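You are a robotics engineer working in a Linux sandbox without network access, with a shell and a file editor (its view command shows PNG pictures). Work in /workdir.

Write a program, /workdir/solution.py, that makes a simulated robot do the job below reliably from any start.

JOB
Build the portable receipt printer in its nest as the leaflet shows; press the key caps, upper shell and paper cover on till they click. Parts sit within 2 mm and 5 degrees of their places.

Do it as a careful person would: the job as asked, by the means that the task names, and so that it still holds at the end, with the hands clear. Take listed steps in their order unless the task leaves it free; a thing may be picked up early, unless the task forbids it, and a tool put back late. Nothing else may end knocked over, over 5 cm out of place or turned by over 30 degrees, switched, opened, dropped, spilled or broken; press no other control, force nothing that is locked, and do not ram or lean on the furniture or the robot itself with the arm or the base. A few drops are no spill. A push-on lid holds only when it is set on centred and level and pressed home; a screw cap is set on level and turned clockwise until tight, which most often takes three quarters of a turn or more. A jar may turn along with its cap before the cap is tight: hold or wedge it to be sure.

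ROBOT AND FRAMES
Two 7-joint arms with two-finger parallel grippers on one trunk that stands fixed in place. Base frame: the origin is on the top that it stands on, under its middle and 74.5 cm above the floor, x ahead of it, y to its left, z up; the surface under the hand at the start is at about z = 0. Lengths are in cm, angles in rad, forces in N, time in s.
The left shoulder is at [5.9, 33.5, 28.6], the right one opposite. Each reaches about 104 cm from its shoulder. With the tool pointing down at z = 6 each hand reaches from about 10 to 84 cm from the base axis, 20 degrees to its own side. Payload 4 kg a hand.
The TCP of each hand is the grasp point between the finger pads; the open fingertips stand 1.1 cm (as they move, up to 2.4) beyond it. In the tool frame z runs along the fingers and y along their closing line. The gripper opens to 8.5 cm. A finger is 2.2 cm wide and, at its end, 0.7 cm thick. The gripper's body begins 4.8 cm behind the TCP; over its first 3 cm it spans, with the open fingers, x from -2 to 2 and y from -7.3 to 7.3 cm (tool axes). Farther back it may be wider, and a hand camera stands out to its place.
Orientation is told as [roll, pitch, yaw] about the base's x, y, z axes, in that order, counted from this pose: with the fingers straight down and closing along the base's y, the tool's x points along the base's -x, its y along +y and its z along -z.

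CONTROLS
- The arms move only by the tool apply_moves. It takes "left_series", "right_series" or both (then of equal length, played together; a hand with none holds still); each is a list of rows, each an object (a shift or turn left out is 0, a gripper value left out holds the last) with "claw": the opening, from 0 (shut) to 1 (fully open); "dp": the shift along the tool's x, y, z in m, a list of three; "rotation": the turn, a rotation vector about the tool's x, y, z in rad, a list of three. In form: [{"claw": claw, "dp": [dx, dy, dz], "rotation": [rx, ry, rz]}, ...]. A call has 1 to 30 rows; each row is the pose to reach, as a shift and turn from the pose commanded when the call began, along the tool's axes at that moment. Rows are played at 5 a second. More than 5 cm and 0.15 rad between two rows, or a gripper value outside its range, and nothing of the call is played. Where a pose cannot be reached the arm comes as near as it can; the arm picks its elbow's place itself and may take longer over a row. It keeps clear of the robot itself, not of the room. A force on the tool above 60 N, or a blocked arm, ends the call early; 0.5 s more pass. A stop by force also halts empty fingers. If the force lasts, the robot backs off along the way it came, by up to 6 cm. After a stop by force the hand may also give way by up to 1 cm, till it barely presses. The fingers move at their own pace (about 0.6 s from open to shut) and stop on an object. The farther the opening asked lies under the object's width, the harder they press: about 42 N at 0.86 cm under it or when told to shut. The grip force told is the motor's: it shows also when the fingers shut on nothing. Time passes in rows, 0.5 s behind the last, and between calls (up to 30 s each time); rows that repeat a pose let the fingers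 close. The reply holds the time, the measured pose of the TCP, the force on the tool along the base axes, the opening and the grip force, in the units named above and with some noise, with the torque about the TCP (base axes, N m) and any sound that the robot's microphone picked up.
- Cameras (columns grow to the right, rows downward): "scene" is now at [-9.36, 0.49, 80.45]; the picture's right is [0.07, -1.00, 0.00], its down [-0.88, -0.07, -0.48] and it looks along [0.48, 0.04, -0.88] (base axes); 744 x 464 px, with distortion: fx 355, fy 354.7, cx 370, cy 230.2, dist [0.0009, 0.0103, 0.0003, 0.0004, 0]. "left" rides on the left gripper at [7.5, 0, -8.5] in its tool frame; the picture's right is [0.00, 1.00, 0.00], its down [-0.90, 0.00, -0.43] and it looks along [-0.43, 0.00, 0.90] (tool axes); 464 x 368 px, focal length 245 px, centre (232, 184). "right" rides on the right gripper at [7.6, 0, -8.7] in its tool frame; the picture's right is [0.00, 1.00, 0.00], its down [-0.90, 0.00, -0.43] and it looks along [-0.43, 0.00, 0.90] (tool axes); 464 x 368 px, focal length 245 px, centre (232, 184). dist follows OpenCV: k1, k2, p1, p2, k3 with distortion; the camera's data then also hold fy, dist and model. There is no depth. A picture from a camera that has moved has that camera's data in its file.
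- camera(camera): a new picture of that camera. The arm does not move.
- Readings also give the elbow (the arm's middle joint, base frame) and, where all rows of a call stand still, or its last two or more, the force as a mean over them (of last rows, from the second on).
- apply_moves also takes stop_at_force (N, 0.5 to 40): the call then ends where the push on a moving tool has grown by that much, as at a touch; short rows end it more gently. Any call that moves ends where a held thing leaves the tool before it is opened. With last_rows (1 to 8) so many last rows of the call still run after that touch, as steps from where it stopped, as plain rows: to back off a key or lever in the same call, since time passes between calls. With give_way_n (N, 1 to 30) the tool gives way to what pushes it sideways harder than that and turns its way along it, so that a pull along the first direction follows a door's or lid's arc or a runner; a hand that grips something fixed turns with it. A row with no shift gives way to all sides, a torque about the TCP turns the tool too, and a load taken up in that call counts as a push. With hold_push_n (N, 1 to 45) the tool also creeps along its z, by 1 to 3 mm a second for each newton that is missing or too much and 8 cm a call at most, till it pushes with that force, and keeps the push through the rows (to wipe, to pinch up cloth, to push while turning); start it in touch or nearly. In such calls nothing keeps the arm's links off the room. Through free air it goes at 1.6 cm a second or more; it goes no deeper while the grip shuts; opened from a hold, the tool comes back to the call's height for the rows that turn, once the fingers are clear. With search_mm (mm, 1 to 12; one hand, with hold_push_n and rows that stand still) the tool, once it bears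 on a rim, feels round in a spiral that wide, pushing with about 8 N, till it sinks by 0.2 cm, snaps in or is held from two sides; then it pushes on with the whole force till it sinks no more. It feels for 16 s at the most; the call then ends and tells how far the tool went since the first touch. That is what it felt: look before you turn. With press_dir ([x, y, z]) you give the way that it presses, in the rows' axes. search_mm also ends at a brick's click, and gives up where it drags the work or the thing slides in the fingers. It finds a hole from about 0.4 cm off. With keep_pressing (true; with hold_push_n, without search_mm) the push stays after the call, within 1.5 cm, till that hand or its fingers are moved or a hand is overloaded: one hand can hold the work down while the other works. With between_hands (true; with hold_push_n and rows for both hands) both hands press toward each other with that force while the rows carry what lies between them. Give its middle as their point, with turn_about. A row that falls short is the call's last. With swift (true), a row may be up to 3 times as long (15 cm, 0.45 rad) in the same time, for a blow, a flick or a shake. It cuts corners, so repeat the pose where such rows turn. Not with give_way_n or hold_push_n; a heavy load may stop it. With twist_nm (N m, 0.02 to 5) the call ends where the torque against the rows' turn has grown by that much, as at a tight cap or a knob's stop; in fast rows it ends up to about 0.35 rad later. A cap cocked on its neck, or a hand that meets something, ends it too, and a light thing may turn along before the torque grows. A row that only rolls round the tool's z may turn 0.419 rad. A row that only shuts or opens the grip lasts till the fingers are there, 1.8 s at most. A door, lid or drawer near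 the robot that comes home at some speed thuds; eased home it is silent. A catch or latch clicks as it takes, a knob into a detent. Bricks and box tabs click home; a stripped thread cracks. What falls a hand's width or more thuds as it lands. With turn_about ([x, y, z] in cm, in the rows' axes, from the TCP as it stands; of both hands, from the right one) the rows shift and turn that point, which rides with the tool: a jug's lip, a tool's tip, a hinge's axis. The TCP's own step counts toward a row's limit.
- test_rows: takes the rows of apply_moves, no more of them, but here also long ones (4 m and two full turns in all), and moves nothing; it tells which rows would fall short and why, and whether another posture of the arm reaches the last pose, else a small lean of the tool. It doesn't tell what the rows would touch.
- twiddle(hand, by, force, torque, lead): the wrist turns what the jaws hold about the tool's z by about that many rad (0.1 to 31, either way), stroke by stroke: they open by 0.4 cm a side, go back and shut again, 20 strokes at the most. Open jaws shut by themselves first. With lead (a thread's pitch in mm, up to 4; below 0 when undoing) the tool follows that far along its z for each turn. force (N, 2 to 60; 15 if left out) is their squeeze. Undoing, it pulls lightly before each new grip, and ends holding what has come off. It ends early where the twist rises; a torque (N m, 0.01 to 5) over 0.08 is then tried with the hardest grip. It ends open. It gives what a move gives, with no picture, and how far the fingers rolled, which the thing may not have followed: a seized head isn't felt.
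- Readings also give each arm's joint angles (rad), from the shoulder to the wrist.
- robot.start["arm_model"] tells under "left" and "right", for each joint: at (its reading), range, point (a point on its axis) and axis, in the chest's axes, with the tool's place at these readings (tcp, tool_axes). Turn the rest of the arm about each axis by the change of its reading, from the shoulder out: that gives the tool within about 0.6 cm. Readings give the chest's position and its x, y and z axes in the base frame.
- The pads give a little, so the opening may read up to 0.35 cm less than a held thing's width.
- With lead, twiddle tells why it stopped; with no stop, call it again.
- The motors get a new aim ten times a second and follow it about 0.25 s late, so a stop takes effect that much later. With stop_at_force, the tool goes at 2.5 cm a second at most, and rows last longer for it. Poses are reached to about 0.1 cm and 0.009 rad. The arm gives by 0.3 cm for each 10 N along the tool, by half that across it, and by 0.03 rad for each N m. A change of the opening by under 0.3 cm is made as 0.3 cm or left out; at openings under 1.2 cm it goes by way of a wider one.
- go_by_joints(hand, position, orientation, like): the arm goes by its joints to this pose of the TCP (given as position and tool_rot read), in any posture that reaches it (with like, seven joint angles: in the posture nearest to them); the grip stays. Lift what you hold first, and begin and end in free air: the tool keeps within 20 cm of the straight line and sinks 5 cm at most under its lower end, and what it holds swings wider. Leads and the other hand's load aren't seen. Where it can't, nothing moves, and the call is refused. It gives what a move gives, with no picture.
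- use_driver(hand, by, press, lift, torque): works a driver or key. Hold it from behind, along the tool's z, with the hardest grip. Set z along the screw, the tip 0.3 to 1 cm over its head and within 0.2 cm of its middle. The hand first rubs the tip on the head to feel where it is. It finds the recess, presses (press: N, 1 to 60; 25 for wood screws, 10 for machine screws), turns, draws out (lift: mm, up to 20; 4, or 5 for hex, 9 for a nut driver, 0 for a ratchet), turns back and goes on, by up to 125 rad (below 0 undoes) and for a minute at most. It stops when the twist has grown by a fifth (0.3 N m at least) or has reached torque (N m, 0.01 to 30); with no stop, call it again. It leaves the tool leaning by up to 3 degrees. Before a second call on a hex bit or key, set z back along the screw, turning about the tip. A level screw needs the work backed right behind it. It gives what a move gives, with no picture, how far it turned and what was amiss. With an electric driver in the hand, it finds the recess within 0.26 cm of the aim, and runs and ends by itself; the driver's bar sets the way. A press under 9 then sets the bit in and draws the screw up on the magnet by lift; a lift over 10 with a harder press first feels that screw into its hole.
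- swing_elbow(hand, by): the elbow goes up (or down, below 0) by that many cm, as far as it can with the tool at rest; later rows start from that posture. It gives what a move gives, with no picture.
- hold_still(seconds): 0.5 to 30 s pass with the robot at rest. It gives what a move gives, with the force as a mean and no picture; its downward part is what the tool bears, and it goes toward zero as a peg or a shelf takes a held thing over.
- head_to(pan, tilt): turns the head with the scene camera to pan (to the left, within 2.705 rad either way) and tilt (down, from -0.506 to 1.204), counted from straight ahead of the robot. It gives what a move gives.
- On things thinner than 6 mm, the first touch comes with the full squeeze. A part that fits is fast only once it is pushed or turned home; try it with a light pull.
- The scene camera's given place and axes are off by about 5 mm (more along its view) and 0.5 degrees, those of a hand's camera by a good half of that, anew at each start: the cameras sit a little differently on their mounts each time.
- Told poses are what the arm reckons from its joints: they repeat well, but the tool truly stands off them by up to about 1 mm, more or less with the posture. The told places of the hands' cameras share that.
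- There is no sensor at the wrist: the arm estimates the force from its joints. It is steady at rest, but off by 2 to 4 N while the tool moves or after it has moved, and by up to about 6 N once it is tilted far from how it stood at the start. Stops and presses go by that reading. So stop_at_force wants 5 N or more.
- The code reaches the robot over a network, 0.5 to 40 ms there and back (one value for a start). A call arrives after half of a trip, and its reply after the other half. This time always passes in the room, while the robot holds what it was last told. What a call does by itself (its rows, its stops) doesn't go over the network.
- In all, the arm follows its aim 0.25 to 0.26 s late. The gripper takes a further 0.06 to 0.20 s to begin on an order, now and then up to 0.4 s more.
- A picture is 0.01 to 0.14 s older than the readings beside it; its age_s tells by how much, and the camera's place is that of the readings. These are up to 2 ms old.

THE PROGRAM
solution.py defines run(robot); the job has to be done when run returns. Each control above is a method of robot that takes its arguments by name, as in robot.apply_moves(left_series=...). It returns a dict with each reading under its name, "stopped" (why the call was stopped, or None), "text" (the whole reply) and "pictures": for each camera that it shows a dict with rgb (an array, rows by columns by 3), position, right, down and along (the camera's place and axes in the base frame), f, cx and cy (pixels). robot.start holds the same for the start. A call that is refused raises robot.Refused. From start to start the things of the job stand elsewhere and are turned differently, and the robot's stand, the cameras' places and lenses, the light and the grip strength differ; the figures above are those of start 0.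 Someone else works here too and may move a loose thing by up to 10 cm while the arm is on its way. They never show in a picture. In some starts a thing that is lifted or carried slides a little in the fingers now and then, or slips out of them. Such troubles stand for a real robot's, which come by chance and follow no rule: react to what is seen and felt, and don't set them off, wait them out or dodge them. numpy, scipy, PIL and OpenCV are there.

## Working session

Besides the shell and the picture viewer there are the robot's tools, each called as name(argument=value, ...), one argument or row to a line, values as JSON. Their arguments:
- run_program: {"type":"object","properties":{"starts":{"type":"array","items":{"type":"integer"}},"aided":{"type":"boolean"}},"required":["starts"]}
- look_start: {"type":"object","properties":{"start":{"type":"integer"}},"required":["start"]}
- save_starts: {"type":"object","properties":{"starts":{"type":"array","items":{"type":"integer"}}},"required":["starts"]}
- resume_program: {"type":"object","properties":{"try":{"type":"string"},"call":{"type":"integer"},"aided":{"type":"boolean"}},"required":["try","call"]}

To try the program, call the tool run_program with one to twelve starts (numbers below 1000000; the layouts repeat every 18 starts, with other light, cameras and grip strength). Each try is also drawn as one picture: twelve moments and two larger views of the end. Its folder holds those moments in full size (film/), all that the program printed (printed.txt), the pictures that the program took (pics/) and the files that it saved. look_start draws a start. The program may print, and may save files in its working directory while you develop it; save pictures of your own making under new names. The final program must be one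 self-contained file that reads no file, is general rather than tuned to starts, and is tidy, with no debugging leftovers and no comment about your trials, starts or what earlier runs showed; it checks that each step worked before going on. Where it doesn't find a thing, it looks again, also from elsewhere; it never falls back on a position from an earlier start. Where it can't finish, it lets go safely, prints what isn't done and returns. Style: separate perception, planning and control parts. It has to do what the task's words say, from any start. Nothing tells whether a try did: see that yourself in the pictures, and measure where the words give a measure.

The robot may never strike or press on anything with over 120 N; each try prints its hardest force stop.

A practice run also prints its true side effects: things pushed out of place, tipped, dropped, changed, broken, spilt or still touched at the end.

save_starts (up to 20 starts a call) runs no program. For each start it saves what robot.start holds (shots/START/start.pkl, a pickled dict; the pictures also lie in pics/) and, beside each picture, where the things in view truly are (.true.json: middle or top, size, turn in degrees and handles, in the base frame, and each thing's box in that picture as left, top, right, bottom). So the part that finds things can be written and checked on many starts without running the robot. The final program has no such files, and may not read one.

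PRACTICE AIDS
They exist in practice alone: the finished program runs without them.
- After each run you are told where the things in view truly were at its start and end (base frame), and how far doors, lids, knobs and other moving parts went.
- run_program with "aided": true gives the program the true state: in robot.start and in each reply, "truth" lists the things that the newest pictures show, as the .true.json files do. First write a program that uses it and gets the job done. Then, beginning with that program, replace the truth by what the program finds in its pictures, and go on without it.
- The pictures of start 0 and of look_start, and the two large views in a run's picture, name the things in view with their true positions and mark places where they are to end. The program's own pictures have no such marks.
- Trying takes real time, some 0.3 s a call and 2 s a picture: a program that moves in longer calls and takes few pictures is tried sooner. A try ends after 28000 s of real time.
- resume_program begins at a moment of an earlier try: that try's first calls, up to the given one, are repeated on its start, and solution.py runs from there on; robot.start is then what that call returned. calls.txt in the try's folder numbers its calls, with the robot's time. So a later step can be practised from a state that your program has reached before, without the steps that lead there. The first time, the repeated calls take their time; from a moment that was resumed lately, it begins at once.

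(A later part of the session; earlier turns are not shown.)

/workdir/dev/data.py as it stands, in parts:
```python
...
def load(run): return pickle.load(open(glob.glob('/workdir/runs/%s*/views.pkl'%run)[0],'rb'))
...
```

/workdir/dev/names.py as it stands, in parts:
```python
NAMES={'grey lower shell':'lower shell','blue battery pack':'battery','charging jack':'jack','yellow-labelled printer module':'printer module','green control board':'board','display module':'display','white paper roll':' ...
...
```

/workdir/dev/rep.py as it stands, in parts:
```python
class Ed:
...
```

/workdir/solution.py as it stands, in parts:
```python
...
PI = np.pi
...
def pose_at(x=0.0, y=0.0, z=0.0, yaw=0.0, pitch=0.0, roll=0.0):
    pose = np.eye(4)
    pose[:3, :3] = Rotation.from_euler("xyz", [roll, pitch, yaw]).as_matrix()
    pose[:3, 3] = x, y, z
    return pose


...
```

```bash
cd /workdir; cat dev/names.py; cat > dev/creep.py <<'E'
import pickle, glob, sys, numpy as np
exec(open('/workdir/dev/names.py').read())
part = sys.argv[1]
for d in sorted(sum((glob.glob('/workdir/runs/%s_*' % b) for b in sys.argv[2:]), [])):
    try: V = pickle.load(open(d + '/views.pkl', 'rb'))
    except Exception as e: print(d, e); continue
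    last = {}; out = []; prev = None
    for v in V:
        now = {NAMES.get(t['name'], t['name']): t for t in v['truth'] or []}
        last.update(now)
        if part in now and 'lower shell' in now and (part in v['seated'] or v['step'] == part):
            s, m = now['lower shell'], now[part]
            a = np.radians(s['yaw']); dd = np.array(m['centre']) - s['centre']
            x, y = np.cos(a) * dd[0] + np.sin(a) * dd[1], -np.sin(a) * dd[0] + np.cos(a) * dd[1]
            if abs(x) < 1 and abs(y - 4.3) < 1.2 and dd[2] < 1.2:
                k = '%s(%.2f %.2f)' % (v['step'][:4], x, y)
                if k[-11:] != prev: out.append(k)
                prev = k[-11:]
    print(d[-12:], ' '.join(out))
E
python3 dev/creep.py "printer module" 042 035 033; python3 dev/creep.py roll 042 035 033; python3 -c "
import pickle
V=pickle.load(open('/workdir/runs/042_start336/views.pkl','rb')); print(V[-1]['truth'])"
```

```text
NAMES={'grey lower shell':'lower shell','blue battery pack':'battery','charging jack':'jack','yellow-labelled printer module':'printer module','green control board':'board','display module':'display','white paper roll':'roll','green key cap':'green cap','red key cap':'red cap','orange upper shell':'upper shell','smoked paper cover':'cover','leaflet':'leaflet','roll cradle':'cradle','black parts bin':'black bin','yellow parts bin':'yellow bin','board rest':'board rest','nest':'nest'}
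def true_pose(t):
    n=NAMES[t['name']]; c=t['centre']; y=np.radians(t['yaw']); sh=SHAPES[n]
    if n=='leaflet': return pose_at(c[0],c[1],0,y)@pose_at(0,-9.5,0,roll=sh.lean)
    return sh.lying(c[0],c[1],y,max(0,round(c[2]-sh.half[2],1)) if n in('board','roll') else 0)
033_start221 prin(-0.00 4.20) roll(0.10 4.20)
033_start222 prin(0.00 4.30) uppe(-0.10 4.30) cove(0.00 4.30)
033_start224 prin(-0.10 4.30) uppe(0.00 4.30) roll(0.00 4.40) cove(-0.10 4.30)
033_start225 prin(-0.10 4.30) cove(-0.10 4.20)
033_start226 prin(0.00 4.40) cove(-0.10 4.30)
033_start227 prin(0.00 4.30) uppe(0.10 4.30) cove(0.00 4.30)
033_start228 prin(0.00 4.30)
033_start229 prin(0.00 4.30) red (-0.10 4.30) uppe(0.00 4.30) cove(-0.10 4.20)
033_start230 prin(0.00 4.20) cove(0.00 4.10)
033_start259 prin(0.00 4.24) uppe(0.07 4.17) roll(0.00 4.10) cove(0.07 4.17)
035_start312 prin(0.00 4.30) boar(0.00 4.20) red (0.00 4.30) uppe(0.00 4.20) uppe(0.00 4.30) cove(0.10 4.30)
035_start313 
035_start314 prin(0.00 4.30) boar(-0.10 4.30) uppe(0.00 4.30) roll(0.00 4.40)
035_start315 prin(0.00 4.30) gree(0.10 4.30) cove(0.00 4.20)
035_start316 prin(0.00 4.30) gree(-0.10 4.30) uppe(0.00 4.30)
035_start317 prin(0.00 4.10) red (0.00 4.20) roll(0.00 4.10) cove(-0.10 4.10)
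035_start318 prin(0.00 4.30)
035_start319 prin(0.00 4.30) roll(0.00 4.20)
035_start320 prin(0.00 4.40) uppe(0.00 4.30)
035_start321 prin(0.00 4.20)
035_start322 prin(0.10 4.30) gree(0.00 4.30) uppe(0.10 4.30) cove(0.10 4.20)
035_start323 prin(0.00 4.30) disp(0.00 4.40) roll(0.10 4.40)
042_start336 prin(-0.10 4.30) uppe(0.00 4.30)
042_start337 prin(0.00 4.30) boar(-0.10 4.30) red (0.00 4.30) cove(-0.10 4.30)
042_start338 prin(0.00 4.30) uppe(0.10 4.20) cove(0.10 4.30)
042_start339 prin(-0.10 4.20) cove(0.00 4.20)
042_start340 prin(0.00 4.30) boar(0.00 4.20)
042_start341 prin(0.00 4.30) uppe(-0.10 4.30) cove(0.00 4.30)
042_start342 prin(0.00 4.30)
042_start343 prin(0.10 4.30) gree(0.00 4.20) uppe(0.10 4.30)
042_start344 prin(0.10 4.20) gree(0.00 4.20) uppe(0.00 4.30) cove(0.00 4.20)
042_start345 prin(0.00 4.30) gree(0.00 4.40) roll(0.10 4.40) cove(0.00 4.40)
042_start346 prin(-0.10 4.30) boar(0.00 4.30) red (-0.10 4.30) uppe(0.00 4.30)
042_start347 prin(-0.00 4.20) roll(0.10 4.20)
033_start221 roll(-0.10 4.90)
033_start222 roll(0.00 5.00)
033_start224 roll(0.10 5.10) cove(0.00 5.00)
033_start225 roll(0.00 4.90)
033_start226 roll(0.10 5.10) cove(0.00 5.00)
033_start227 roll(0.10 5.00) cove(0.00 5.00)
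033_start228 roll(0.00 5.00)
033_start229 roll(-0.10 5.00) cove(-0.10 4.90)
033_start230 roll(0.00 4.90) cove(0.00 4.80)
033_start259 roll(0.00 4.81)
035_start312 roll(0.00 5.00)
035_start313 
035_start314 roll(0.10 5.10)
035_start315 roll(0.10 5.00) cove(0.10 4.90)
035_start316 roll(0.10 5.00)
035_start317 roll(0.00 4.80) cove(-0.10 4.80)
035_start318 roll(0.00 5.00) cove(0.00 4.90)
035_start319 roll(0.00 4.90)
035_start320 roll(0.10 5.00)
035_start321 roll(0.00 4.90)
035_start322 roll(0.00 5.00) cove(0.00 4.90)
035_start323 roll(0.10 5.10)
042_start336 roll(0.00 5.00)
042_start337 roll(0.10 5.00) cove(0.00 5.00)
042_start338 roll(0.00 4.90)
042_start339 roll(0.00 4.90) cove(0.10 4.90)
042_start340 roll(0.10 4.90)
042_start341 roll(0.00 5.00)
042_start342 roll(0.00 5.00) cove(0.00 4.90)
042_start343 roll(0.10 4.90)
042_start344 roll(0.00 5.00) cove(0.00 4.90)
042_start345 roll(0.00 5.10)
042_start346 roll(0.00 5.00) cove(0.00 4.90)
042_start347 roll(-0.00 4.90)
[{'name': 'grey lower shell', 'centre': [31.8, 1.0, 2.2], 'size': [8.8, 15.0, 2.8], 'yaw': -90.0, 'tilt': 0, 'foot_top_z': [0.8, 3.6]}, {'name': 'blue battery pack', 'centre': [29.7, 1.0, 2.0], 'size': [6.7, 3.7, 1.9], 'yaw': 90.0, 'tilt': 0, 'foot_top_z': [1.1, 3.0]}, {'name': 'charging jack', 'centre': [25.8, 0.9, 1.6], 'size': [2.2, 1.3, 1.1], 'yaw': -180.0, 'tilt': 0, 'foot_top_z': [1.1, 2.2]}, {'name': 'yellow-labelled printer module', 'centre': [36.1, 1.0, 2.7], 'size': [7.1, 5.6, 3.2], 'yaw': 90.0, 'tilt': 0, 'foot_top_z': [1.1, 4.3]}, {'name': 'green control board', 'centre': [29.8, 0.9, 3.6], 'size': [7.6, 6.0, 1.1], 'yaw': -90.0, 'tilt': 0, 'foot_top_z': [3.1, 4.2]}, {'name': 'display module', 'centre': [30.9, 0.9, 3.9], 'size': [3.4, 2.0, 1.2], 'yaw': -90.0, 'tilt': 0, 'foot_top_z': [3.3, 4.5]}, {'name':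 'white paper roll', 'centre': [36.8, 1.0, 2.9], 'size': [5.7, 3.0, 3.0], 'yaw': 90.0, 'tilt': 16, 'foot_top_z': [1.1, 4.8]}, {'name': 'green key cap', 'centre': [28.3, 3.1, 4.2], 'size': [1.3, 1.3, 1.2], 'yaw': 65.0, 'tilt': 0, 'foot_top_z': [3.6, 4.9]}, {'name': 'red key cap', 'centre': [28.3, -1.3, 4.2], 'size': [1.3, 1.3, 1.2], 'yaw': -93.0, 'tilt': 0, 'foot_top_z': [3.6, 4.9]}, {'name': 'orange upper shell', 'centre': [31.8, 1.0, 3.9], 'size': [8.8, 15.0, 2.6], 'yaw': -90.0, 'tilt': 0, 'foot_top_z': [2.6, 5.2]}, {'name': 'smoked paper cover', 'centre': [36.5, 1.0, 5.2], 'size': [7.0, 5.2, 1.2], 'yaw': 90.0, 'tilt': 0, 'foot_top_z': [4.6, 5.8]}, {'name': 'board rest', 'centre': [41.6, 10.1, 0.7], 'size': [6.0, 4.4, 1.4], 'yaw': -58.0, 'tilt': 0, 'foot_top_z': [0.0, 1.4]}, {'name': 'leaflet', 'centre': [62.9, -0.6, 13.3], 'size': [42.0, 19.3, 26.5], 'yaw': -88.0, 'tilt': 0, 'foot_top_z': [0.0, 26.5]}, {'name': 'roll cradle', 'centre': [31.8, -26.0, 0.6], 'size': [5.0, 4.0, 1.1], 'yaw': -90.0, 'tilt': 0, 'foot_top_z': [0.0, 1.1]}, {'name': 'yellow parts bin', 'centre': [65.8, 53.0, 3.8], 'size': [17.0, 12.5, 7.5], 'yaw': -90.0, 'tilt': 0, 'foot_top_z': [0.0, 7.5]}]
```

View /workdir/runs/042_start347/film.png

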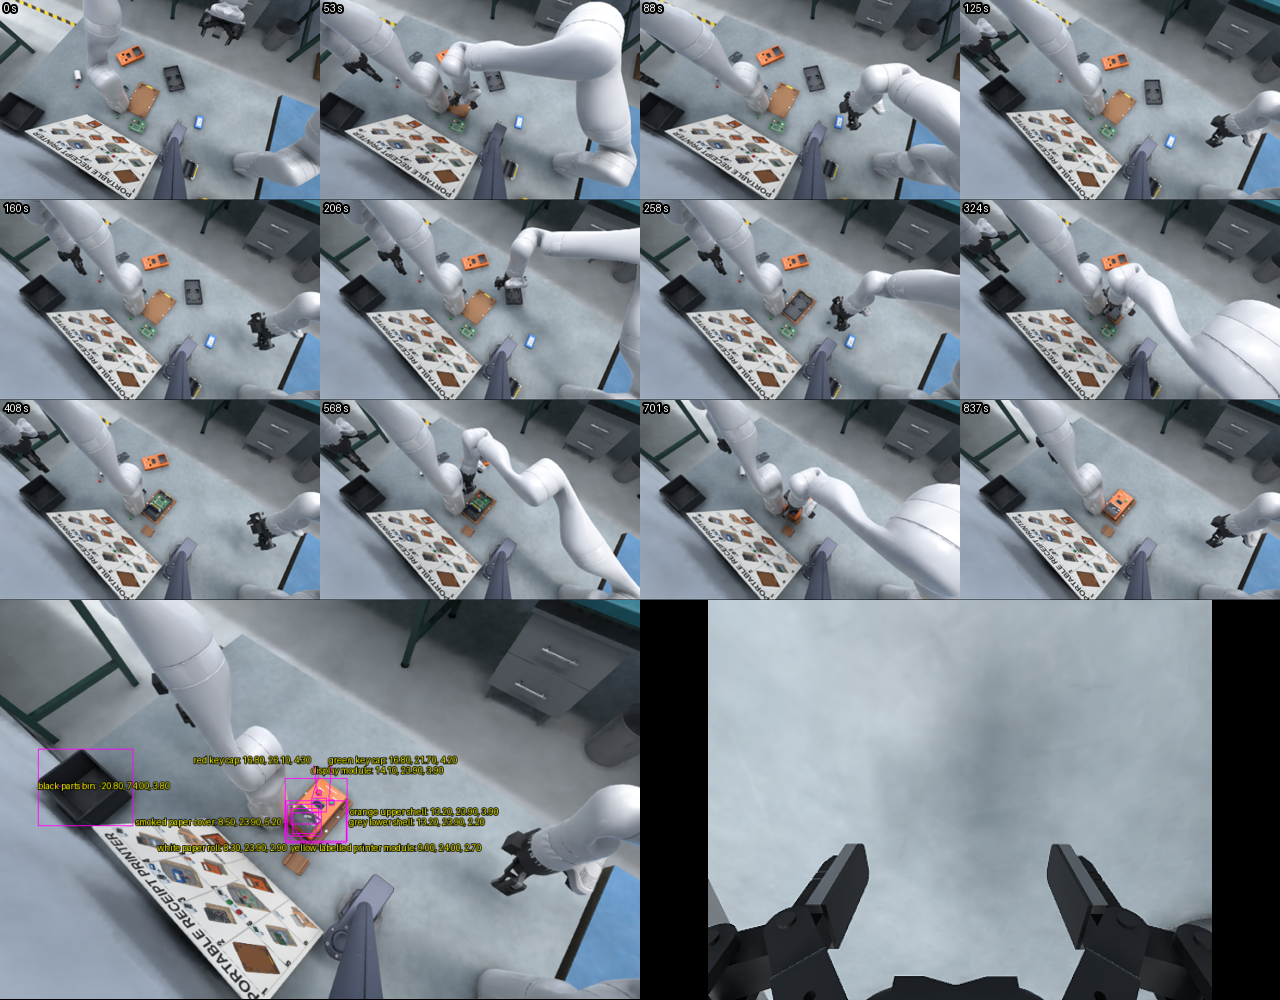

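```bash
cd /workdir; grep -n "column\|FOOT\|foot" src/*.py | head -20; awk '/^==== upper shell/,/^==== roll/' runs/042_start347/log.txt | cut -c1-230 | tail -45; tail -12 runs/042_start347/log.txt | cut -c1-200
```

```text
src/d_plan.py:89:    A polar pose holds the wrist's bearing and distance from the arm's foot, the TCP's height, the tool's yaw
src/d_plan.py:96:        self.column = np.concatenate([beads(self.shoulder * [1, 1, 0], self.shoulder, 4.8, 9), [[*self.shoulder, 6.0]]])
src/d_plan.py:147:        return self.tools(np.stack([np.interp(marks, way, column) for column in dense.T], 1))
src/d_plan.py:194:        body = [TRUNK, self.limbs[other_side(side)].column] + ([] if other_arm is None else [other_arm])
src/d_plan.py:195:        return np.minimum(mutual_gaps(spheres, np.concatenate(body)), mutual_gaps(spheres[..., :-14, :], self.limbs[side].column))
src/d_plan.py:325:        body = np.concatenate([TRUNK, *(limb.column for limb in self.limbs.values())])
src/d_plan.py:339:        footprint = np.c_[pixel_grid((-1, -1), (1.1, 1.1), 0.25).reshape(-1, 2), np.zeros(81)] * shape.half
src/d_plan.py:343:                if room(placed(pose, footprint)).min() < 1.0:
src/f_job.py:49:            view.hide_spheres(np.concatenate([arm.spheres, arm.limb.column]))
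take upper shell right cost 9.6 grip [0.   4.64 2.05 1.57 4.66] open 6.5 tilt 0.35 final True
  [333] 654.2 r n3  [19.52, 2.19, 7.0] yaw 2.37 F [-0.9, 2.5, -0.7] o 6.53 j 0.6 0.6 -0.4 -1.4  
  [334] picture right #69
      fit upper shell q0.85 n139 [-0.01  0.    0.03] [-0.   0.1 -0.1] vs truth [ 0.03 -0.05  0.05] -0.0 | guess [ 0.02 -0.05  0.02] 0.1
  [335] 656.2 r n6 stop_=8 [19.52, 2.23, 4.45] yaw 2.37 F [-1.1, 0.3, -0.1] o 6.53 j 0.6 0.7 -0.4 -1.4  
  [336] 657.6 r n2  [19.59, 2.24, 4.51] yaw 2.37 F [-2.2, 0.4, -0.1] o 4.67 j 0.6 0.7 -0.4 -1.4  
  [337] 659.1 r n5  [19.52, 2.26, 11.07] yaw 2.37 F [-0.7, 0.3, -1.5] o 4.67 j 0.7 0.5 -0.3 -1.4  
insert upper shell right cost 9.6 grip [0.   4.64 2.05 1.57 4.66] open 6.5 tilt 0.35 final True
park left  
  [339] 661.8 r n10  [17.18, 14.87, 11.11] yaw 1.57 F [0.9, -0.3, -3.1] o 4.67 j 1.3 0.5 0.1 -2.4  
  [340] picture right #70
      fit upper shell q0.74 n96 [-0.01 -0.02  0.01] [ 0.1  0.3 -0.3] vs truth [0.03 0.04 0.11] -0.2 | guess [0.01 0.04 0.1 ] 0.1
  [341] 664.6 r n10  [8.66, 23.04, 9.28] yaw 1.58 F [1.3, -6.0, 3.8] o 4.67 j 1.7 0.6 0.2 -2.7  
  [342] 666.5 r n15 stop_=6 [8.64, 22.82, 8.43] yaw 1.58 F [0.4, -4.0, 1.2] o 4.67 j 1.7 0.7 0.2 -2.7 stopped in row 7 (right hand): FORCE 
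  [343] 669.3 r n2 hold_=8 press=[0.33254417088887966, 0.004715418758302642, 0.9430758926161571] searc=3 [8.59, 22.88, 7.56] yaw 1.57 F [-0.4, -2.4, 0.2] o 4.67 j 1.7 0.7 0.2 -2.7 stopped in row 2 (right hand): it sank and bears a
  [344] 670.1 r n1  [8.55, 22.76, 7.55] yaw 1.58 F [-0.9, -1.8, -0.9] o 4.67 j 1.7 0.7 0.2 -2.7  
  [345] 670.8 r n1  [8.55, 22.77, 7.56] yaw 1.58 F [-0.7, -1.8, -1.0] o 4.67 j 1.7 0.7 0.2 -2.7  
      lowered False [ 0.29  0.05 -0.61] [0.6 0.6 0. ]
  [346] 671.9 r n3  [8.5, 22.69, 11.14] yaw 1.57 F [0.3, 0.3, -2.2] o 4.67 j 1.7 0.6 0.3 -2.7  
park left  
  [348] 673.4 r n4  [17.08, 14.77, 11.13] yaw 1.57 F [-1.9, 2.1, -2.4] o 4.67 j 1.4 0.5 0.1 -2.4  
  [349] picture right #71
      fit upper shell q0.52 n94 [ 0.08 -0.02  0.15] [-0.2 -4.5  0.2] vs truth [ 0.02 -0.09 -0.04] 0.4 tilt 7 | guess [ 0.01 -0.07 -0.19] 0.2 tilt 7
      fit upper shell q0.67 n94 [ 0.26 -0.05  0.22] [-0.8 -7.1 -0.1] vs truth [0.04 0.03 0.02] 0.2 tilt 7 | guess [ 0.01 -0.07 -0.19] 0.2 tilt 7
      SLID [-0.32 -0.05 -0.11]
  [350] 676.4 r n10  [8.6, 23.32, 9.24] yaw 1.58 F [-1.0, -6.0, -0.5] o 4.67 j 1.7 0.7 0.3 -2.7  
  [351] 679.0 r n14 stop_=6 [8.52, 23.33, 7.69] yaw 1.58 F [0.9, -1.6, -0.6] o 4.67 j 1.7 0.7 0.3 -2.7 stopped in row 10 (right hand): FORCE 
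  [352] 696.3 r n2 hold_=8 press=[0.2113930501202891, -0.008796491459684835, 0.9773615503480996] searc=6 [8.39, 23.43, 7.15] yaw 1.58 F [4.4, -1.2, 6.3] o 4.67 j 1.7 0.7 0.3 -2.7  the right tool went since the first touch: [-0.11,
  [353] 697.1 r n1  [8.41, 23.41, 7.15] yaw 1.58 F [2.1, 1.3, 4.9] o 4.67 j 1.7 0.7 0.3 -2.7  
  [354] 697.8 r n1  [8.42, 23.42, 7.15] yaw 1.58 F [1.2, -0.1, 5.7] o 4.67 j 1.7 0.7 0.3 -2.7  
      lowered True [ 0.07  0.19 -0.14] [ 0.7  0.1 -0.2]
  [355] 700.5 r n5  [8.28, 23.28, 9.77] yaw 1.59 F [0.1, -0.2, -3.0] o 8.48 j 1.7 0.7 0.4 -2.7  
press_home right upper shell
  [356] 701.9 r n4  [12.29, 23.41, 8.2] yaw 1.59 F [1.3, 0.0, 0.4] o 0.0 j 1.6 0.7 0.3 -2.6  
  [357] 703.8 r n6 stop_=6 [12.37, 23.37, 7.31] yaw 1.59 F [1.0, 1.2, 1.0] o 0.0 j 1.6 0.7 0.3 -2.6 stopped in row 6 (right hand): FORCE 
  [358] 705.5 r n6 hold_=20 press=[0.21334742830078224, -0.002930924786228778, 0.9769719978163856] [12.4, 23.42, 7.21] yaw 1.59 F [0.3, -5.8, 19.3] o 0.0 j 1.6 0.7 0.3 -2.6  
  [359] 707.2 r n6 hold_=30 press=[0.2133474283007822, -0.002930924786228778, 0.9769719978163856] [12.43, 23.44, 7.18] yaw 1.59 F [1.0, -8.7, 29.3] o 0.0 j 1.6 0.7 0.3 -2.6  
  [360] 708.9 r n6 hold_=42 press=[0.2143242978584545, -0.002930283279548348, 0.9767581628977471] [12.46, 23.5, 7.03] yaw 1.58 F [1.3, -13.0, 40.9] o 0.0 j 1.6 0.8 0.3 -2.6  heard: snap
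  [361] 710.3 r n4  [12.34, 23.41, 7.7] yaw 1.58 F [1.4, 0.8, -0.6] o 0.0 j 1.6 0.7 0.3 -2.6  
  [362] 711.8 r n2  [12.32, 23.42, 7.59] yaw 1.58 F [-0.7, 0.1, -0.4] o 8.52 j 1.6 0.7 0.3 -2.6  
  [363] picture right #72
      fit nest q0.68 n58 [ 0.03 -0.03 -0.01] [-0.  0. -0.]  | guess 
      fit upper shell q0.76 n121 [-0.09  0.06  0.07] [-0.1  0.2  0.4] vs truth [ 0.   -0.03  0.06] -0.3 | guess [ 0.07  0.06 -0.01] -0.7
      confirmed upper shell True [-0.09  0.06  0.  ] [0.  0.  0.4]
==== roll at call 363
  [429] 823.1 r n9 stop_=6 [8.69, 23.28, 7.86] yaw 1.58 F [0.0, 0.2, -0.3] o 5.2 j 1.7 0.7 0.3 -2.6 stopped in row 5 (right hand): FORCE 
  [430] 831.3 r n2 hold_=16 press=[0.3466525451080711, -0.001875985969948979, 0.9379917343168525] searc=3 [8.51, 23.23, 7.16] yaw 1.58 F [0.5, 0.8, -0.8] o 5.2 j 1.7 0.7 0.3 -2.5 stopped in row 2 (rig
      lowered True [-0.    0.06  0.03] [ 0.3 -0.7  0.2]
  [431] 833.2 r n5  [8.51, 23.26, 10.17] yaw 1.58 F [0.0, -0.7, -1.5] o 8.52 j 1.7 0.6 0.3 -2.6  
  [432] picture right #84
      fit nest q0.70 n165 [ 0.   -0.04  0.04] [-0.1 -0.  -0.2]  | guess 
      fit cover q0.64 n29 [0.08 0.08 0.04] [-0.  -0.2 -0.3] vs truth [ 0.01  0.11 -0.03] -0.0 | guess [ 0.1   0.03 -0.07] 0.3
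      confirmed cover True [0.08 0.08 0.  ] [ 0.   0.  -0.3]
withdraw [13.28 24.01 -0.  ]
park right 
  [434] 837.5 r n12  [26.65, -18.94, 10.47] yaw 1.60 F [0.6, 0.6, -2.2] o 8.52 j 1.0 0.3 0.5 -1.8  
END seated 11 clock 837.5 pics 86 cpu 254
```

```bash
cd /workdir; python3 - <<'E'
exec(open('dev/rep.py').read())
e = Ed('b_model.py')
e('pose_at(0, 4.24, 0.24, PI)', 'pose_at(0, 4.29, 0.24, PI)')
e('pose_at(0, 4.92, -1.2)', 'pose_at(0, 4.96, -1.2)')
E
bash dev/mk.sh final; diff solution.py /tmp/final_044.py; cp solution.py /tmp/final_045.py
```

```text
2303 solution.py
232c232
<         seat=Seat("upper shell", pose_at(0, 4.96, -1.2), 3.85)),
---
>         seat=Seat("upper shell", pose_at(0, 4.92, -1.2), 3.85)),
240c240
<         seat=Seat("lower shell", pose_at(0, 4.29, 0.24, PI), 1.75)),
---
>         seat=Seat("lower shell", pose_at(0, 4.24, 0.24, PI), 1.75)),
```

run_program(
  starts=[360,361,362,363,364,365,366,367,368,369,370,371],
)

```text
start 360: the program ran to its end; ended at 551 s after 296 calls; force stops 0; side effects: none; picture: runs/045_start360/film.png
truly, at the start (base frame, cm): grey lower shell middle [30.9, 16.0, 1.4], turned -65.0 degrees; blue battery pack middle [10.6, 23.9, 1.0], turned 155.0 degrees; charging jack middle [14.1, 1.2, 0.6], turned -116.0 degrees; yellow-labelled printer module middle [51.9, 28.5, 1.6], turned 73.0 degrees; green control board middle [46.1, 14.9, 1.9], turned -98.0 degrees; display module middle [27.8, -29.5, 0.6], turned 12.0 degrees; white paper roll middle [18.1, -21.0, 1.5], turned 102.0 degrees; green key cap middle [11.4, -26.7, 0.6], turned -148.0 degrees; red key cap middle [32.5, -5.9, 0.6], turned 136.0 degrees; orange upper shell middle [38.1, -13.3, 1.3], turned -89.0 degrees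; smoked paper cover middle [25.2, -10.3, 0.6], turned 109.0 degrees; board rest middle [46.1, 14.9, 0.7], turned -98.0 degrees; leaflet middle [61.7, -0.3, 13.3], turned -90.0 degrees; roll cradle middle [25.3, -21.8, 0.6], turned -84.0 degrees
truly, at the end (base frame, cm): grey lower shell middle [31.8, 1.0, 2.2], turned -90.0 degrees; yellow-labelled printer module middle [36.1, 1.0, 2.7], turned 91.0 degrees; green control board middle [29.8, 0.9, 3.6], turned -90.0 degrees; display module middle [30.9, 0.9, 3.9], turned 90.0 degrees; white paper roll middle [36.8, 0.9, 2.9], turned 91.0 degrees; green key cap middle [28.3, 3.1, 4.2], turned -103.0 degrees; red key cap middle [28.3, -1.3, 4.2], turned 135.0 degrees; orange upper shell middle [31.8, 1.0, 3.9], turned -90.0 degrees; smoked paper cover middle [36.5, 1.0, 5.2], turned 90.0 degrees; board rest middle [46.1, 14.9, 0.7], turned -98.0 degrees; yellow parts bin middle [65.8, 53.0, 3.8], turned -90.0 degrees

start 361: the program ran to its end; ended at 1127 s after 422 calls; force stops 0; side effects: none; picture: runs/045_start361/film.png
truly, at the start (base frame, cm): grey lower shell middle [26.1, 28.8, 1.4], turned 129.0 degrees; blue battery pack middle [26.1, 48.3, 1.0], turned 12.0 degrees; charging jack middle [19.1, 7.5, 0.6], turned -90.0 degrees; yellow-labelled printer module middle [53.4, 38.2, 1.6], turned 156.0 degrees; green control board middle [43.4, 20.9, 1.9], turned -80.0 degrees; display module middle [44.0, 10.8, 0.6], turned -108.0 degrees; white paper roll middle [29.6, -24.7, 1.5], turned -10.0 degrees; green key cap middle [18.6, 17.1, 0.6], turned 8.0 degrees; red key cap middle [24.4, -12.0, 0.6], turned 125.0 degrees; orange upper shell middle [39.9, -2.9, 1.3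], turned -83.0 degrees; smoked paper cover middle [19.5, 0.3, 0.6], turned -113.0 degrees; roll cradle middle [31.8, -16.0, 0.6], turned -90.0 degrees; leaflet middle [62.9, 10.0, 13.3], turned -91.0 degrees; board rest middle [43.4, 20.9, 0.7], turned -80.0 degrees; black parts bin middle [65.8, -39.0, 3.8], turned -90.0 degrees
truly, at the end (base frame, cm): grey lower shell middle [31.8, 11.0, 2.2], turned -90.0 degrees; blue battery pack middle [26.1, 48.3, 1.0], turned 12.0 degrees; charging jack middle [25.6, 11.0, 1.6], turned -180.0 degrees; yellow-labelled printer module middle [53.4, 38.2, 1.6], turned 156.0 degrees; green control board middle [43.4, 21.0, 1.9], turned -80.0 degrees; display module middle [44.0, 10.8, 0.6], turned -108.0 degrees; white paper roll middle [29.6, -24.7, 1.5], turned -10.0 degrees; green key cap middle [18.6, 17.1, 0.6], turned 8.0 degrees; red key cap middle [24.4, -12.0, 0.6], turned 125.0 degrees; orange upper shell middle [39.9, -2.9, 1.3], turned -83.0 degrees; smoked paper cover middle [19.5, 0.3, 0.6], turned -113.0 degrees; roll cradle middle [31.8, -16.0, 0.6], turned -90.0 degrees; black parts bin middle [65.8, -39.0, 3.8], turned -90.0 degrees
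Stopped: the jack is nowhere to be seen.
Not mounted: jack, battery, printer module, board, red cap, green cap, display, upper shell, roll, cover.

start 362: the program ran to its end; ended at 571 s after 322 calls; force stops 0; side effects: none; picture: runs/045_start362/film.png
truly, at the start (base frame, cm): grey lower shell middle [44.2, 36.2, 1.4], turned -15.0 degrees; blue battery pack middle [12.5, 18.7, 1.0], turned 5.0 degrees; charging jack middle [15.5, 12.4, 0.6], turned -73.0 degrees; yellow-labelled printer module middle [28.1, 33.6, 1.6], turned 91.0 degrees; green control board middle [34.0, 11.7, 1.9], turned -83.0 degrees; display module middle [20.1, 0.4, 0.6], turned 116.0 degrees; white paper roll middle [39.9, -30.3, 1.5], turned 120.0 degrees; green key cap middle [40.1, -5.9, 0.6], turned -46.0 degrees; red key cap middle [60.8, -27.9, 0.6], turned 135.0 degrees; orange upper shell middle [36.9, -14.0, 1.3], turned -95.0 degrees; smoked paper cover middle [5.8, -20.9, 0.6], turned -143.0 degrees; roll cradle middle [31.8, -26.0, 0.6], turned -90.0 degrees; leaflet middle [63.4, 1.6, 13.3], turned -91.0 degrees; black parts bin middle [65.8, -49.0, 3.8], turned -90.0 degrees
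truly, at the end (base frame, cm): grey lower shell middle [31.8, 1.0, 2.2], turned -90.0 degrees; yellow-labelled printer module middle [36.1, 1.0, 2.7], turned 90.0 degrees; green control board middle [29.7, 1.0, 3.6], turned -90.0 degrees; display module middle [30.8, 1.0, 3.9], turned 91.0 degrees; white paper roll middle [36.8, 1.0, 2.9], turned 90.0 degrees; green key cap middle [28.2, 3.2, 4.2], turned -46.0 degrees; red key cap middle [28.2, -1.2, 4.2], turned -179.0 degrees; orange upper shell middle [31.8, 1.0, 3.9], turned -90.0 degrees; smoked paper cover middle [36.4, 1.0, 5.2], turned -90.0 degrees; board rest middle [34.0, 11.7, 0.7], turned -83.0 degrees; yellow parts bin middle [65.8, 53.0, 3.8], turned -90.0 degrees; leaflet middle [63.4, 1.6, 13.3], turned -91.0 degrees; roll cradle middle [31.8, -26.0, 0.6], turned -90.0 degrees

start 363: the program ran to its end; ended at 573 s after 302 calls; force stops 0; side effects: none; picture: runs/045_start363/film.png
truly, at the start (base frame, cm): grey lower shell middle [22.8, 10.5, 1.4], turned 101.0 degrees; blue battery pack middle [16.3, 26.3, 1.0], turned 115.0 degrees; charging jack middle [21.6, 34.4, 0.6], turned -82.0 degrees; yellow-labelled printer module middle [41.8, 33.3, 1.6], turned 149.0 degrees; green control board middle [38.3, 10.5, 1.9], turned -93.0 degrees; display module middle [39.3, -8.3, 0.6], turned 163.0 degrees; white paper roll middle [17.8, -37.3, 1.5], turned 78.0 degrees; green key cap middle [0.0, -13.3, 0.6], turned 83.0 degrees; red key cap middle [17.3, -9.1, 0.6], turned 48.0 degrees; orange upper shell middle [26.6, -17.3, 1.3], turned -86.0 degrees; smoked paper cover middle [42.7, -32.8, 0.6], turned 63.0 degrees; leaflet middle [57.4, 2.8, 13.3], turned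 -91.0 degrees; board rest middle [38.3, 10.5, 0.7], turned -93.0 degrees; roll cradle middle [26.8, -31.0, 0.6], turned -90.0 degrees; black parts bin middle [60.8, -54.0, 3.8], turned -90.0 degrees
truly, at the end (base frame, cm): grey lower shell middle [26.8, -4.0, 2.2], turned -90.0 degrees; yellow-labelled printer module middle [30.9, -4.0, 2.7], turned 90.0 degrees; green control board middle [24.6, -4.0, 3.6], turned -90.0 degrees; display module middle [25.7, -4.0, 3.9], turned 90.0 degrees; white paper roll middle [31.6, -4.0, 2.9], turned -90.0 degrees; green key cap middle [23.1, -1.8, 4.2], turned 150.0 degrees; red key cap middle [23.1, -6.2, 4.2], turned 118.0 degrees; orange upper shell middle [26.8, -4.0, 3.9], turned -90.0 degrees; smoked paper cover middle [31.4, -3.9, 5.2], turned 90.0 degrees; black parts bin middle [60.8, -54.0, 3.8], turned -90.0 degrees; roll cradle middle [26.8, -31.0, 0.6], turned -90.0 degrees

start 364: the program ran to its end; ended at 488 s after 274 calls; force stops 0; side effects: none; picture: runs/045_start364/film.png
truly, at the start (base frame, cm): grey lower shell middle [26.4, 20.1, 1.4], turned 81.0 degrees; blue battery pack middle [36.2, 39.9, 1.0], turned -57.0 degrees; charging jack middle [15.3, 31.6, 0.6], turned -72.0 degrees; yellow-labelled printer module middle [43.0, 24.5, 1.6], turned 153.0 degrees; green control board middle [40.9, 12.7, 1.9], turned -86.0 degrees; display module middle [44.4, -2.9, 0.6], turned 90.0 degrees; white paper roll middle [13.8, -22.0, 1.5], turned 32.0 degrees; green key cap middle [18.7, -4.7, 0.6], turned -89.0 degrees; red key cap middle [22.6, -25.1, 0.6], turned -24.0 degrees; orange upper shell middle [37.9, -12.1, 1.3], turned -98.0 degrees; smoked paper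 cover middle [47.2, -34.8, 0.6], turned -122.0 degrees; roll cradle middle [31.8, -26.0, 0.6], turned -90.0 degrees; black parts bin middle [65.8, -49.0, 3.8], turned -90.0 degrees; leaflet middle [62.7, 3.4, 13.3], turned -92.0 degrees
truly, at the end (base frame, cm): grey lower shell middle [31.8, 1.0, 2.2], turned -90.0 degrees; yellow-labelled printer module middle [36.2, 1.0, 2.7], turned 90.0 degrees; green control board middle [29.7, 1.0, 3.6], turned -90.0 degrees; display module middle [30.8, 0.9, 3.9], turned 90.0 degrees; white paper roll middle [36.9, 0.9, 3.0], turned 90.0 degrees; green key cap middle [28.2, 3.2, 4.2], turned -66.0 degrees; red key cap middle [28.2, -1.2, 4.2], turned -92.0 degrees; orange upper shell middle [31.8, 1.0, 3.9], turned -90.0 degrees; smoked paper cover middle [36.5, 1.0, 5.2], turned -90.0 degrees; roll cradle middle [31.8, -26.0, 0.6], turned -90.0 degrees; board rest middle [40.9, 12.7, 0.7], turned -86.0 degrees; black parts bin middle [65.8, -49.0, 3.8], turned -90.0 degrees; yellow parts bin middle [65.8, 53.0, 3.8], turned -90.0 degrees; leaflet middle [62.7, 3.4, 13.3], turned -92.0 degrees

start 365: the program ran to its end; ended at 989 s after 501 calls; force stops 0; side effects: mp upper is still touched; picture: runs/045_start365/film.png
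truly, at the start (base frame, cm): grey lower shell middle [32.4, 14.3, 1.4], turned -50.0 degrees; blue battery pack middle [15.0, -7.6, 1.0], turned 10.0 degrees; charging jack middle [11.0, 1.4, 0.6], turned -175.0 degrees; yellow-labelled printer module middle [-7.2, -11.6, 1.6], turned -177.0 degrees; green control board middle [-0.4, 19.4, 1.9], turned 94.0 degrees; display module middle [15.2, 35.4, 0.6], turned 75.0 degrees; white paper roll middle [9.3, 63.1, 1.5], turned -134.0 degrees; green key cap middle [-1.2, 30.8, 0.6], turned 56.0 degrees; red key cap middle [3.8, 60.2, 0.6], turned -27.0 degrees; orange upper shell middle [34.7, 43.8, 1.3], turned -124.0 degrees; smoked paper cover middle [24.8, 62.2, 0.6], turned -7.0 degrees
truly, at the end (base frame, cm): grey lower shell middle [13.2, 23.9, 2.2], turned 90.0 degrees; yellow-labelled printer module middle [8.9, 23.9, 2.7], turned -89.0 degrees; display module middle [14.2, 23.8, 3.9], turned 90.0 degrees; white paper roll middle [8.2, 23.7, 3.0], turned 91.0 degrees; green key cap middle [16.8, 21.7, 4.3], turned 146.0 degrees; orange upper shell middle [13.2, 23.9, 3.9], turned 90.0 degrees; smoked paper cover middle [8.5, 23.9, 5.2], turned -90.0 degrees; roll cradle middle [13.2, 51.0, 0.6], turned 90.0 degrees; black parts bin middle [-20.8, 74.0, 3.8], turned 90.0 degrees

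start 366: the program ran to its end; ended at 516 s after 297 calls; force stops 0; side effects: none; picture: runs/045_start366/film.png
truly, at the start (base frame, cm): grey lower shell middle [22.6, 16.5, 1.4], turned -171.0 degrees; blue battery pack middle [35.0, 23.4, 1.0], turned 58.0 degrees; charging jack middle [15.5, 27.9, 0.6], turned 143.0 degrees; yellow-labelled printer module middle [43.8, 33.3, 1.6], turned -131.0 degrees; green control board middle [40.4, 11.5, 1.9], turned -77.0 degrees; display module middle [28.4, -14.0, 0.6], turned -1.0 degrees; white paper roll middle [24.3, -21.5, 1.5], turned 32.0 degrees; green key cap middle [33.6, -32.3, 0.6], turned 31.0 degrees; red key cap middle [38.3, -27.4, 0.6], turned 29.0 degrees; orange upper shell middle [39.9, -12.4, 1.3], turned -103.0 degrees; smoked paper cover middle [48.7, -31.7, 0.6], turned -73.0 degrees; leaflet middle [62.0, 0.7, 13.3], turned -87.0 degrees; roll cradle middle [31.8, -26.0, 0.6], turned -90.0 degrees; black parts bin middle [65.8, -49.0, 3.8], turned -90.0 degrees
truly, at the end (base frame, cm): grey lower shell middle [31.8, 1.1, 2.2], turned -90.0 degrees; yellow-labelled printer module middle [36.1, 1.1, 2.7], turned 90.0 degrees; green control board middle [29.7, 1.1, 3.6], turned -90.0 degrees; display module middle [30.7, 1.1, 3.9], turned 90.0 degrees; white paper roll middle [36.8, 1.1, 2.9], turned 90.0 degrees; green key cap middle [28.2, 3.3, 4.2], turned 78.0 degrees; red key cap middle [28.2, -1.1, 4.2], turned -36.0 degrees; orange upper shell middle [31.8, 1.1, 3.9], turned -90.0 degrees; smoked paper cover middle [36.4, 1.1, 5.2], turned -90.0 degrees; roll cradle middle [31.8, -26.0, 0.6], turned -90.0 degrees; board rest middle [40.4, 11.5,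 0.7], turned -77.0 degrees; black parts bin middle [65.8, -49.0, 3.8], turned -90.0 degrees; yellow parts bin middle [65.8, 53.0, 3.8], turned -90.0 degrees; leaflet middle [62.0, 0.7, 13.3], turned -87.0 degrees

start 367: the program ran to its end; ended at 547 s after 293 calls; force stops 0; side effects: none; picture: runs/045_start367/film.png
truly, at the start (base frame, cm): grey lower shell middle [34.5, 19.7, 1.4], turned -119.0 degrees; blue battery pack middle [52.2, 19.8, 1.0], turned 43.0 degrees; charging jack middle [35.8, -1.0, 0.6], turned -108.0 degrees; yellow-labelled printer module middle [45.9, 30.7, 1.6], turned 142.0 degrees; green control board middle [42.0, 7.1, 1.9], turned -133.0 degrees; display module middle [10.5, 2.7, 0.6], turned -133.0 degrees; white paper roll middle [4.8, 8.5, 1.5], turned 133.0 degrees; green key cap middle [14.4, -12.8, 0.6], turned 156.0 degrees; red key cap middle [30.1, -0.9, 0.6], turned -135.0 degrees; orange upper shell middle [-12.7, -7.4, 1.3], turned 64.0 degrees; smoked paper cover middle [15.8, -5.0, 0.6], turned -45.0 degrees; leaflet middle [42.0, -16.4, 13.3], turned -136.0 degrees
truly, at the end (base frame, cm): grey lower shell middle [23.2, 6.5, 2.2], turned -135.0 degrees; charging jack middle [19.0, 10.8, 1.6], turned 135.0 degrees; yellow-labelled printer module middle [26.3, 3.5, 2.7], turned 45.0 degrees; green control board middle [21.7, 8.1, 3.6], turned -135.0 degrees; display module middle [22.5, 7.3, 3.9], turned -135.0 degrees; white paper roll middle [26.8, 3.0, 3.0], turned 45.0 degrees; green key cap middle [22.2, 10.7, 4.2], turned 179.0 degrees; red key cap middle [19.1, 7.6, 4.2], turned -45.0 degrees; orange upper shell middle [23.2, 6.5, 3.9], turned -135.0 degrees; smoked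 paper cover middle [26.5, 3.2, 5.2], turned 45.0 degrees; roll cradle middle [4.1, -12.6, 0.6], turned -135.0 degrees

start 368: the program ran to its end; ended at 762 s after 410 calls; force stops 0; side effects: none; picture: runs/045_start368/film.png
truly, at the start (base frame, cm): grey lower shell middle [22.4, 21.9, 1.4], turned 75.0 degrees; blue battery pack middle [36.0, 29.0, 1.0], turned 83.0 degrees; charging jack middle [30.7, 34.6, 0.6], turned 158.0 degrees; yellow-labelled printer module middle [6.8, 21.5, 1.6], turned -77.0 degrees; green control board middle [35.7, 9.5, 1.9], turned -106.0 degrees; display module middle [48.6, -23.6, 0.6], turned 12.0 degrees; white paper roll middle [30.4, -33.1, 1.5], turned 44.0 degrees; green key cap middle [2.9, -21.8, 0.6], turned -63.0 degrees; red key cap middle [29.1, -6.0, 0.6], turned -177.0 degrees; orange upper shell middle [21.6, -15.2, 1.3], turned 82.0 degrees; smoked paper cover middle [0.9, -14.2, 0.6], turned -112.0 degrees; leaflet middle [51.7, 1.2, 13.3], turned -88.0 degrees; roll cradle middle [21.8, -26.0, 0.6], turned -90.0 degrees; black parts bin middle [55.8, -49.0, 3.8], turned -90.0 degrees
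truly, at the end (base frame, cm): grey lower shell middle [21.8, 1.0, 2.2], turned -90.0 degrees; yellow-labelled printer module middle [26.2, 0.9, 2.7], turned 90.0 degrees; green control board middle [19.7, 1.0, 3.6], turned -90.0 degrees; display module middle [20.8, 1.0, 3.9], turned 90.0 degrees; white paper roll middle [26.9, 0.9, 2.9], turned 90.0 degrees; green key cap middle [18.2, 3.2, 4.2], turned -38.0 degrees; red key cap middle [18.2, -1.2, 4.2], turned -177.0 degrees; orange upper shell middle [21.8, 1.0, 3.9], turned -90.0 degrees; smoked paper cover middle [26.5, 1.0, 5.2], turned -90.0 degrees; yellow parts bin middle [55.8, 53.0, 3.8], turned -90.0 degrees; roll cradle middle [21.8, -26.0, 0.6], turned -90.0 degrees; black parts bin middle [55.8, -49.0, 3.8], turned -90.0 degrees; board rest middle [35.7, 9.5, 0.7], turned -106.0 degrees; leaflet middle [54.0, 3.9, 13.3], turned -86.0 degrees

start 369: the program ran to its end; ended at 676 s after 373 calls; force stops 0; side effects: none; picture: runs/045_start369/film.png
truly, at the start (base frame, cm): grey lower shell middle [28.1, 24.6, 1.4], turned -84.0 degrees; blue battery pack middle [21.8, 44.0, 1.0], turned 172.0 degrees; charging jack middle [16.3, 19.4, 0.6], turned -54.0 degrees; yellow-labelled printer module middle [26.2, 36.1, 1.6], turned 172.0 degrees; green control board middle [45.2, 29.8, 1.9], turned -105.0 degrees; display module middle [26.3, -19.0, 0.6], turned -125.0 degrees; white paper roll middle [15.2, 5.4, 1.5], turned 121.0 degrees; green key cap middle [23.6, -9.0, 0.6], turned 145.0 degrees; red key cap middle [24.9, 2.2, 0.6], turned 64.0 degrees; orange upper shell middle [38.8, -4.1, 1.3], turned 112.0 degrees; smoked paper cover middle [45.9, -20.4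, 0.6], turned -128.0 degrees; leaflet middle [61.2, 12.1, 13.3], turned -89.0 degrees; board rest middle [45.2, 29.8, 0.7], turned -105.0 degrees; roll cradle middle [31.8, -16.0, 0.6], turned -90.0 degrees; yellow parts bin middle [65.8, 63.0, 3.8], turned -90.0 degrees
truly, at the end (base frame, cm): grey lower shell middle [31.8, 11.0, 2.2], turned -90.0 degrees; yellow-labelled printer module middle [36.1, 11.0, 2.7], turned 90.0 degrees; green control board middle [29.7, 11.0, 3.6], turned -90.0 degrees; display module middle [30.8, 11.0, 3.9], turned -90.0 degrees; white paper roll middle [36.8, 11.1, 2.9], turned 90.0 degrees; green key cap middle [28.2, 13.2, 4.2], turned 167.0 degrees; red key cap middle [28.2, 8.8, 4.2], turned 60.0 degrees; orange upper shell middle [31.8, 11.0, 3.9], turned -90.0 degrees; smoked paper cover middle [36.4, 11.0, 5.2], turned -90.0 degrees; board rest middle [45.2, 29.8, 0.7], turned -105.0 degrees; yellow parts bin middle [65.8, 63.0, 3.8], turned -90.0 degrees

start 370: the program ran to its end; ended at 644 s after 351 calls; force stops 0; side effects: none; picture: runs/045_start370/film.png
truly, at the start (base frame, cm): grey lower shell middle [12.8, 2.7, 1.4], turned 174.0 degrees; blue battery pack middle [3.5, 21.3, 1.0], turned -139.0 degrees; charging jack middle [32.5, 18.3, 0.6], turned 32.0 degrees; yellow-labelled printer module middle [37.6, 36.0, 1.6], turned 179.0 degrees; green control board middle [45.3, 15.8, 1.9], turned -122.0 degrees; display module middle [29.3, -32.1, 0.6], turned 142.0 degrees; white paper roll middle [33.0, -12.8, 1.5], turned -156.0 degrees; green key cap middle [44.3, -18.4, 0.6], turned 137.0 degrees; red key cap middle [44.5, -36.9, 0.6], turned 116.0 degrees; orange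 upper shell middle [17.9, -17.1, 1.3], turned -8.0 degrees; smoked paper cover middle [44.9, 5.4, 0.6], turned -23.0 degrees; leaflet middle [63.2, -1.3, 13.3], turned -91.0 degrees; roll cradle middle [31.8, -26.0, 0.6], turned -90.0 degrees
truly, at the end (base frame, cm): grey lower shell middle [31.8, 1.0, 2.2], turned -90.0 degrees; yellow-labelled printer module middle [36.1, 1.0, 2.7], turned 90.0 degrees; green control board middle [29.8, 1.0, 3.6], turned -90.0 degrees; display module middle [30.9, 1.0, 3.9], turned 90.0 degrees; white paper roll middle [36.8, 1.1, 2.9], turned -90.0 degrees; green key cap middle [28.3, 3.2, 4.2], turned -162.0 degrees; red key cap middle [28.3, -1.2, 4.2], turned -145.0 degrees; orange upper shell middle [31.8, 1.0, 3.9], turned -90.0 degrees; smoked paper cover middle [36.5, 1.0, 5.2], turned -90.0 degrees; board rest middle [45.3, 15.8, 0.7], turned -122.0 degrees; yellow parts bin middle [65.8, 53.0, 3.8], turned -90.0 degrees

start 371: the program ran to its end; ended at 518 s after 286 calls; force stops 0; side effects: none; picture: runs/045_start371/film.png
truly, at the start (base frame, cm): grey lower shell middle [24.1, 32.0, 1.4], turned -88.0 degrees; blue battery pack middle [12.0, 18.0, 1.0], turned 13.0 degrees; charging jack middle [47.2, 5.7, 0.6], turned 121.0 degrees; yellow-labelled printer module middle [38.1, 32.5, 1.6], turned -123.0 degrees; green control board middle [46.4, 19.2, 1.9], turned -119.0 degrees; display module middle [52.0, -13.7, 0.6], turned -53.0 degrees; white paper roll middle [28.6, 26.0, 1.5], turned 1.0 degrees; green key cap middle [25.4, -24.0, 0.6], turned 91.0 degrees; red key cap middle [14.9, -0.6, 0.6], turned -10.0 degrees; orange upper shell middle [30.7, -3.2,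 1.3], turned -92.0 degrees; smoked paper cover middle [43.3, -27.3, 0.6], turned -41.0 degrees; roll cradle middle [31.8, -16.0, 0.6], turned -90.0 degrees; leaflet middle [63.4, 11.1, 13.3], turned -90.0 degrees; yellow parts bin middle [65.8, 63.0, 3.8], turned -90.0 degrees
truly, at the end (base frame, cm): grey lower shell middle [31.8, 11.0, 2.2], turned -90.0 degrees; yellow-labelled printer module middle [36.1, 11.0, 2.7], turned 90.0 degrees; green control board middle [29.7, 10.9, 3.6], turned -90.0 degrees; display module middle [30.8, 10.9, 3.9], turned -90.0 degrees; white paper roll middle [36.8, 11.0, 2.9], turned -90.0 degrees; green key cap middle [28.2, 13.1, 4.2], turned 158.0 degrees; red key cap middle [28.2, 8.7, 4.2], turned 102.0 degrees; orange upper shell middle [31.8, 11.0, 3.9], turned -90.0 degrees; smoked paper cover middle [36.5, 11.0, 5.2], turned 90.0 degrees; roll cradle middle [31.8, -16.0, 0.6], turned -90.0 degrees; black parts bin middle [65.8, -39.0, 3.8], turned -90.0 degrees
```

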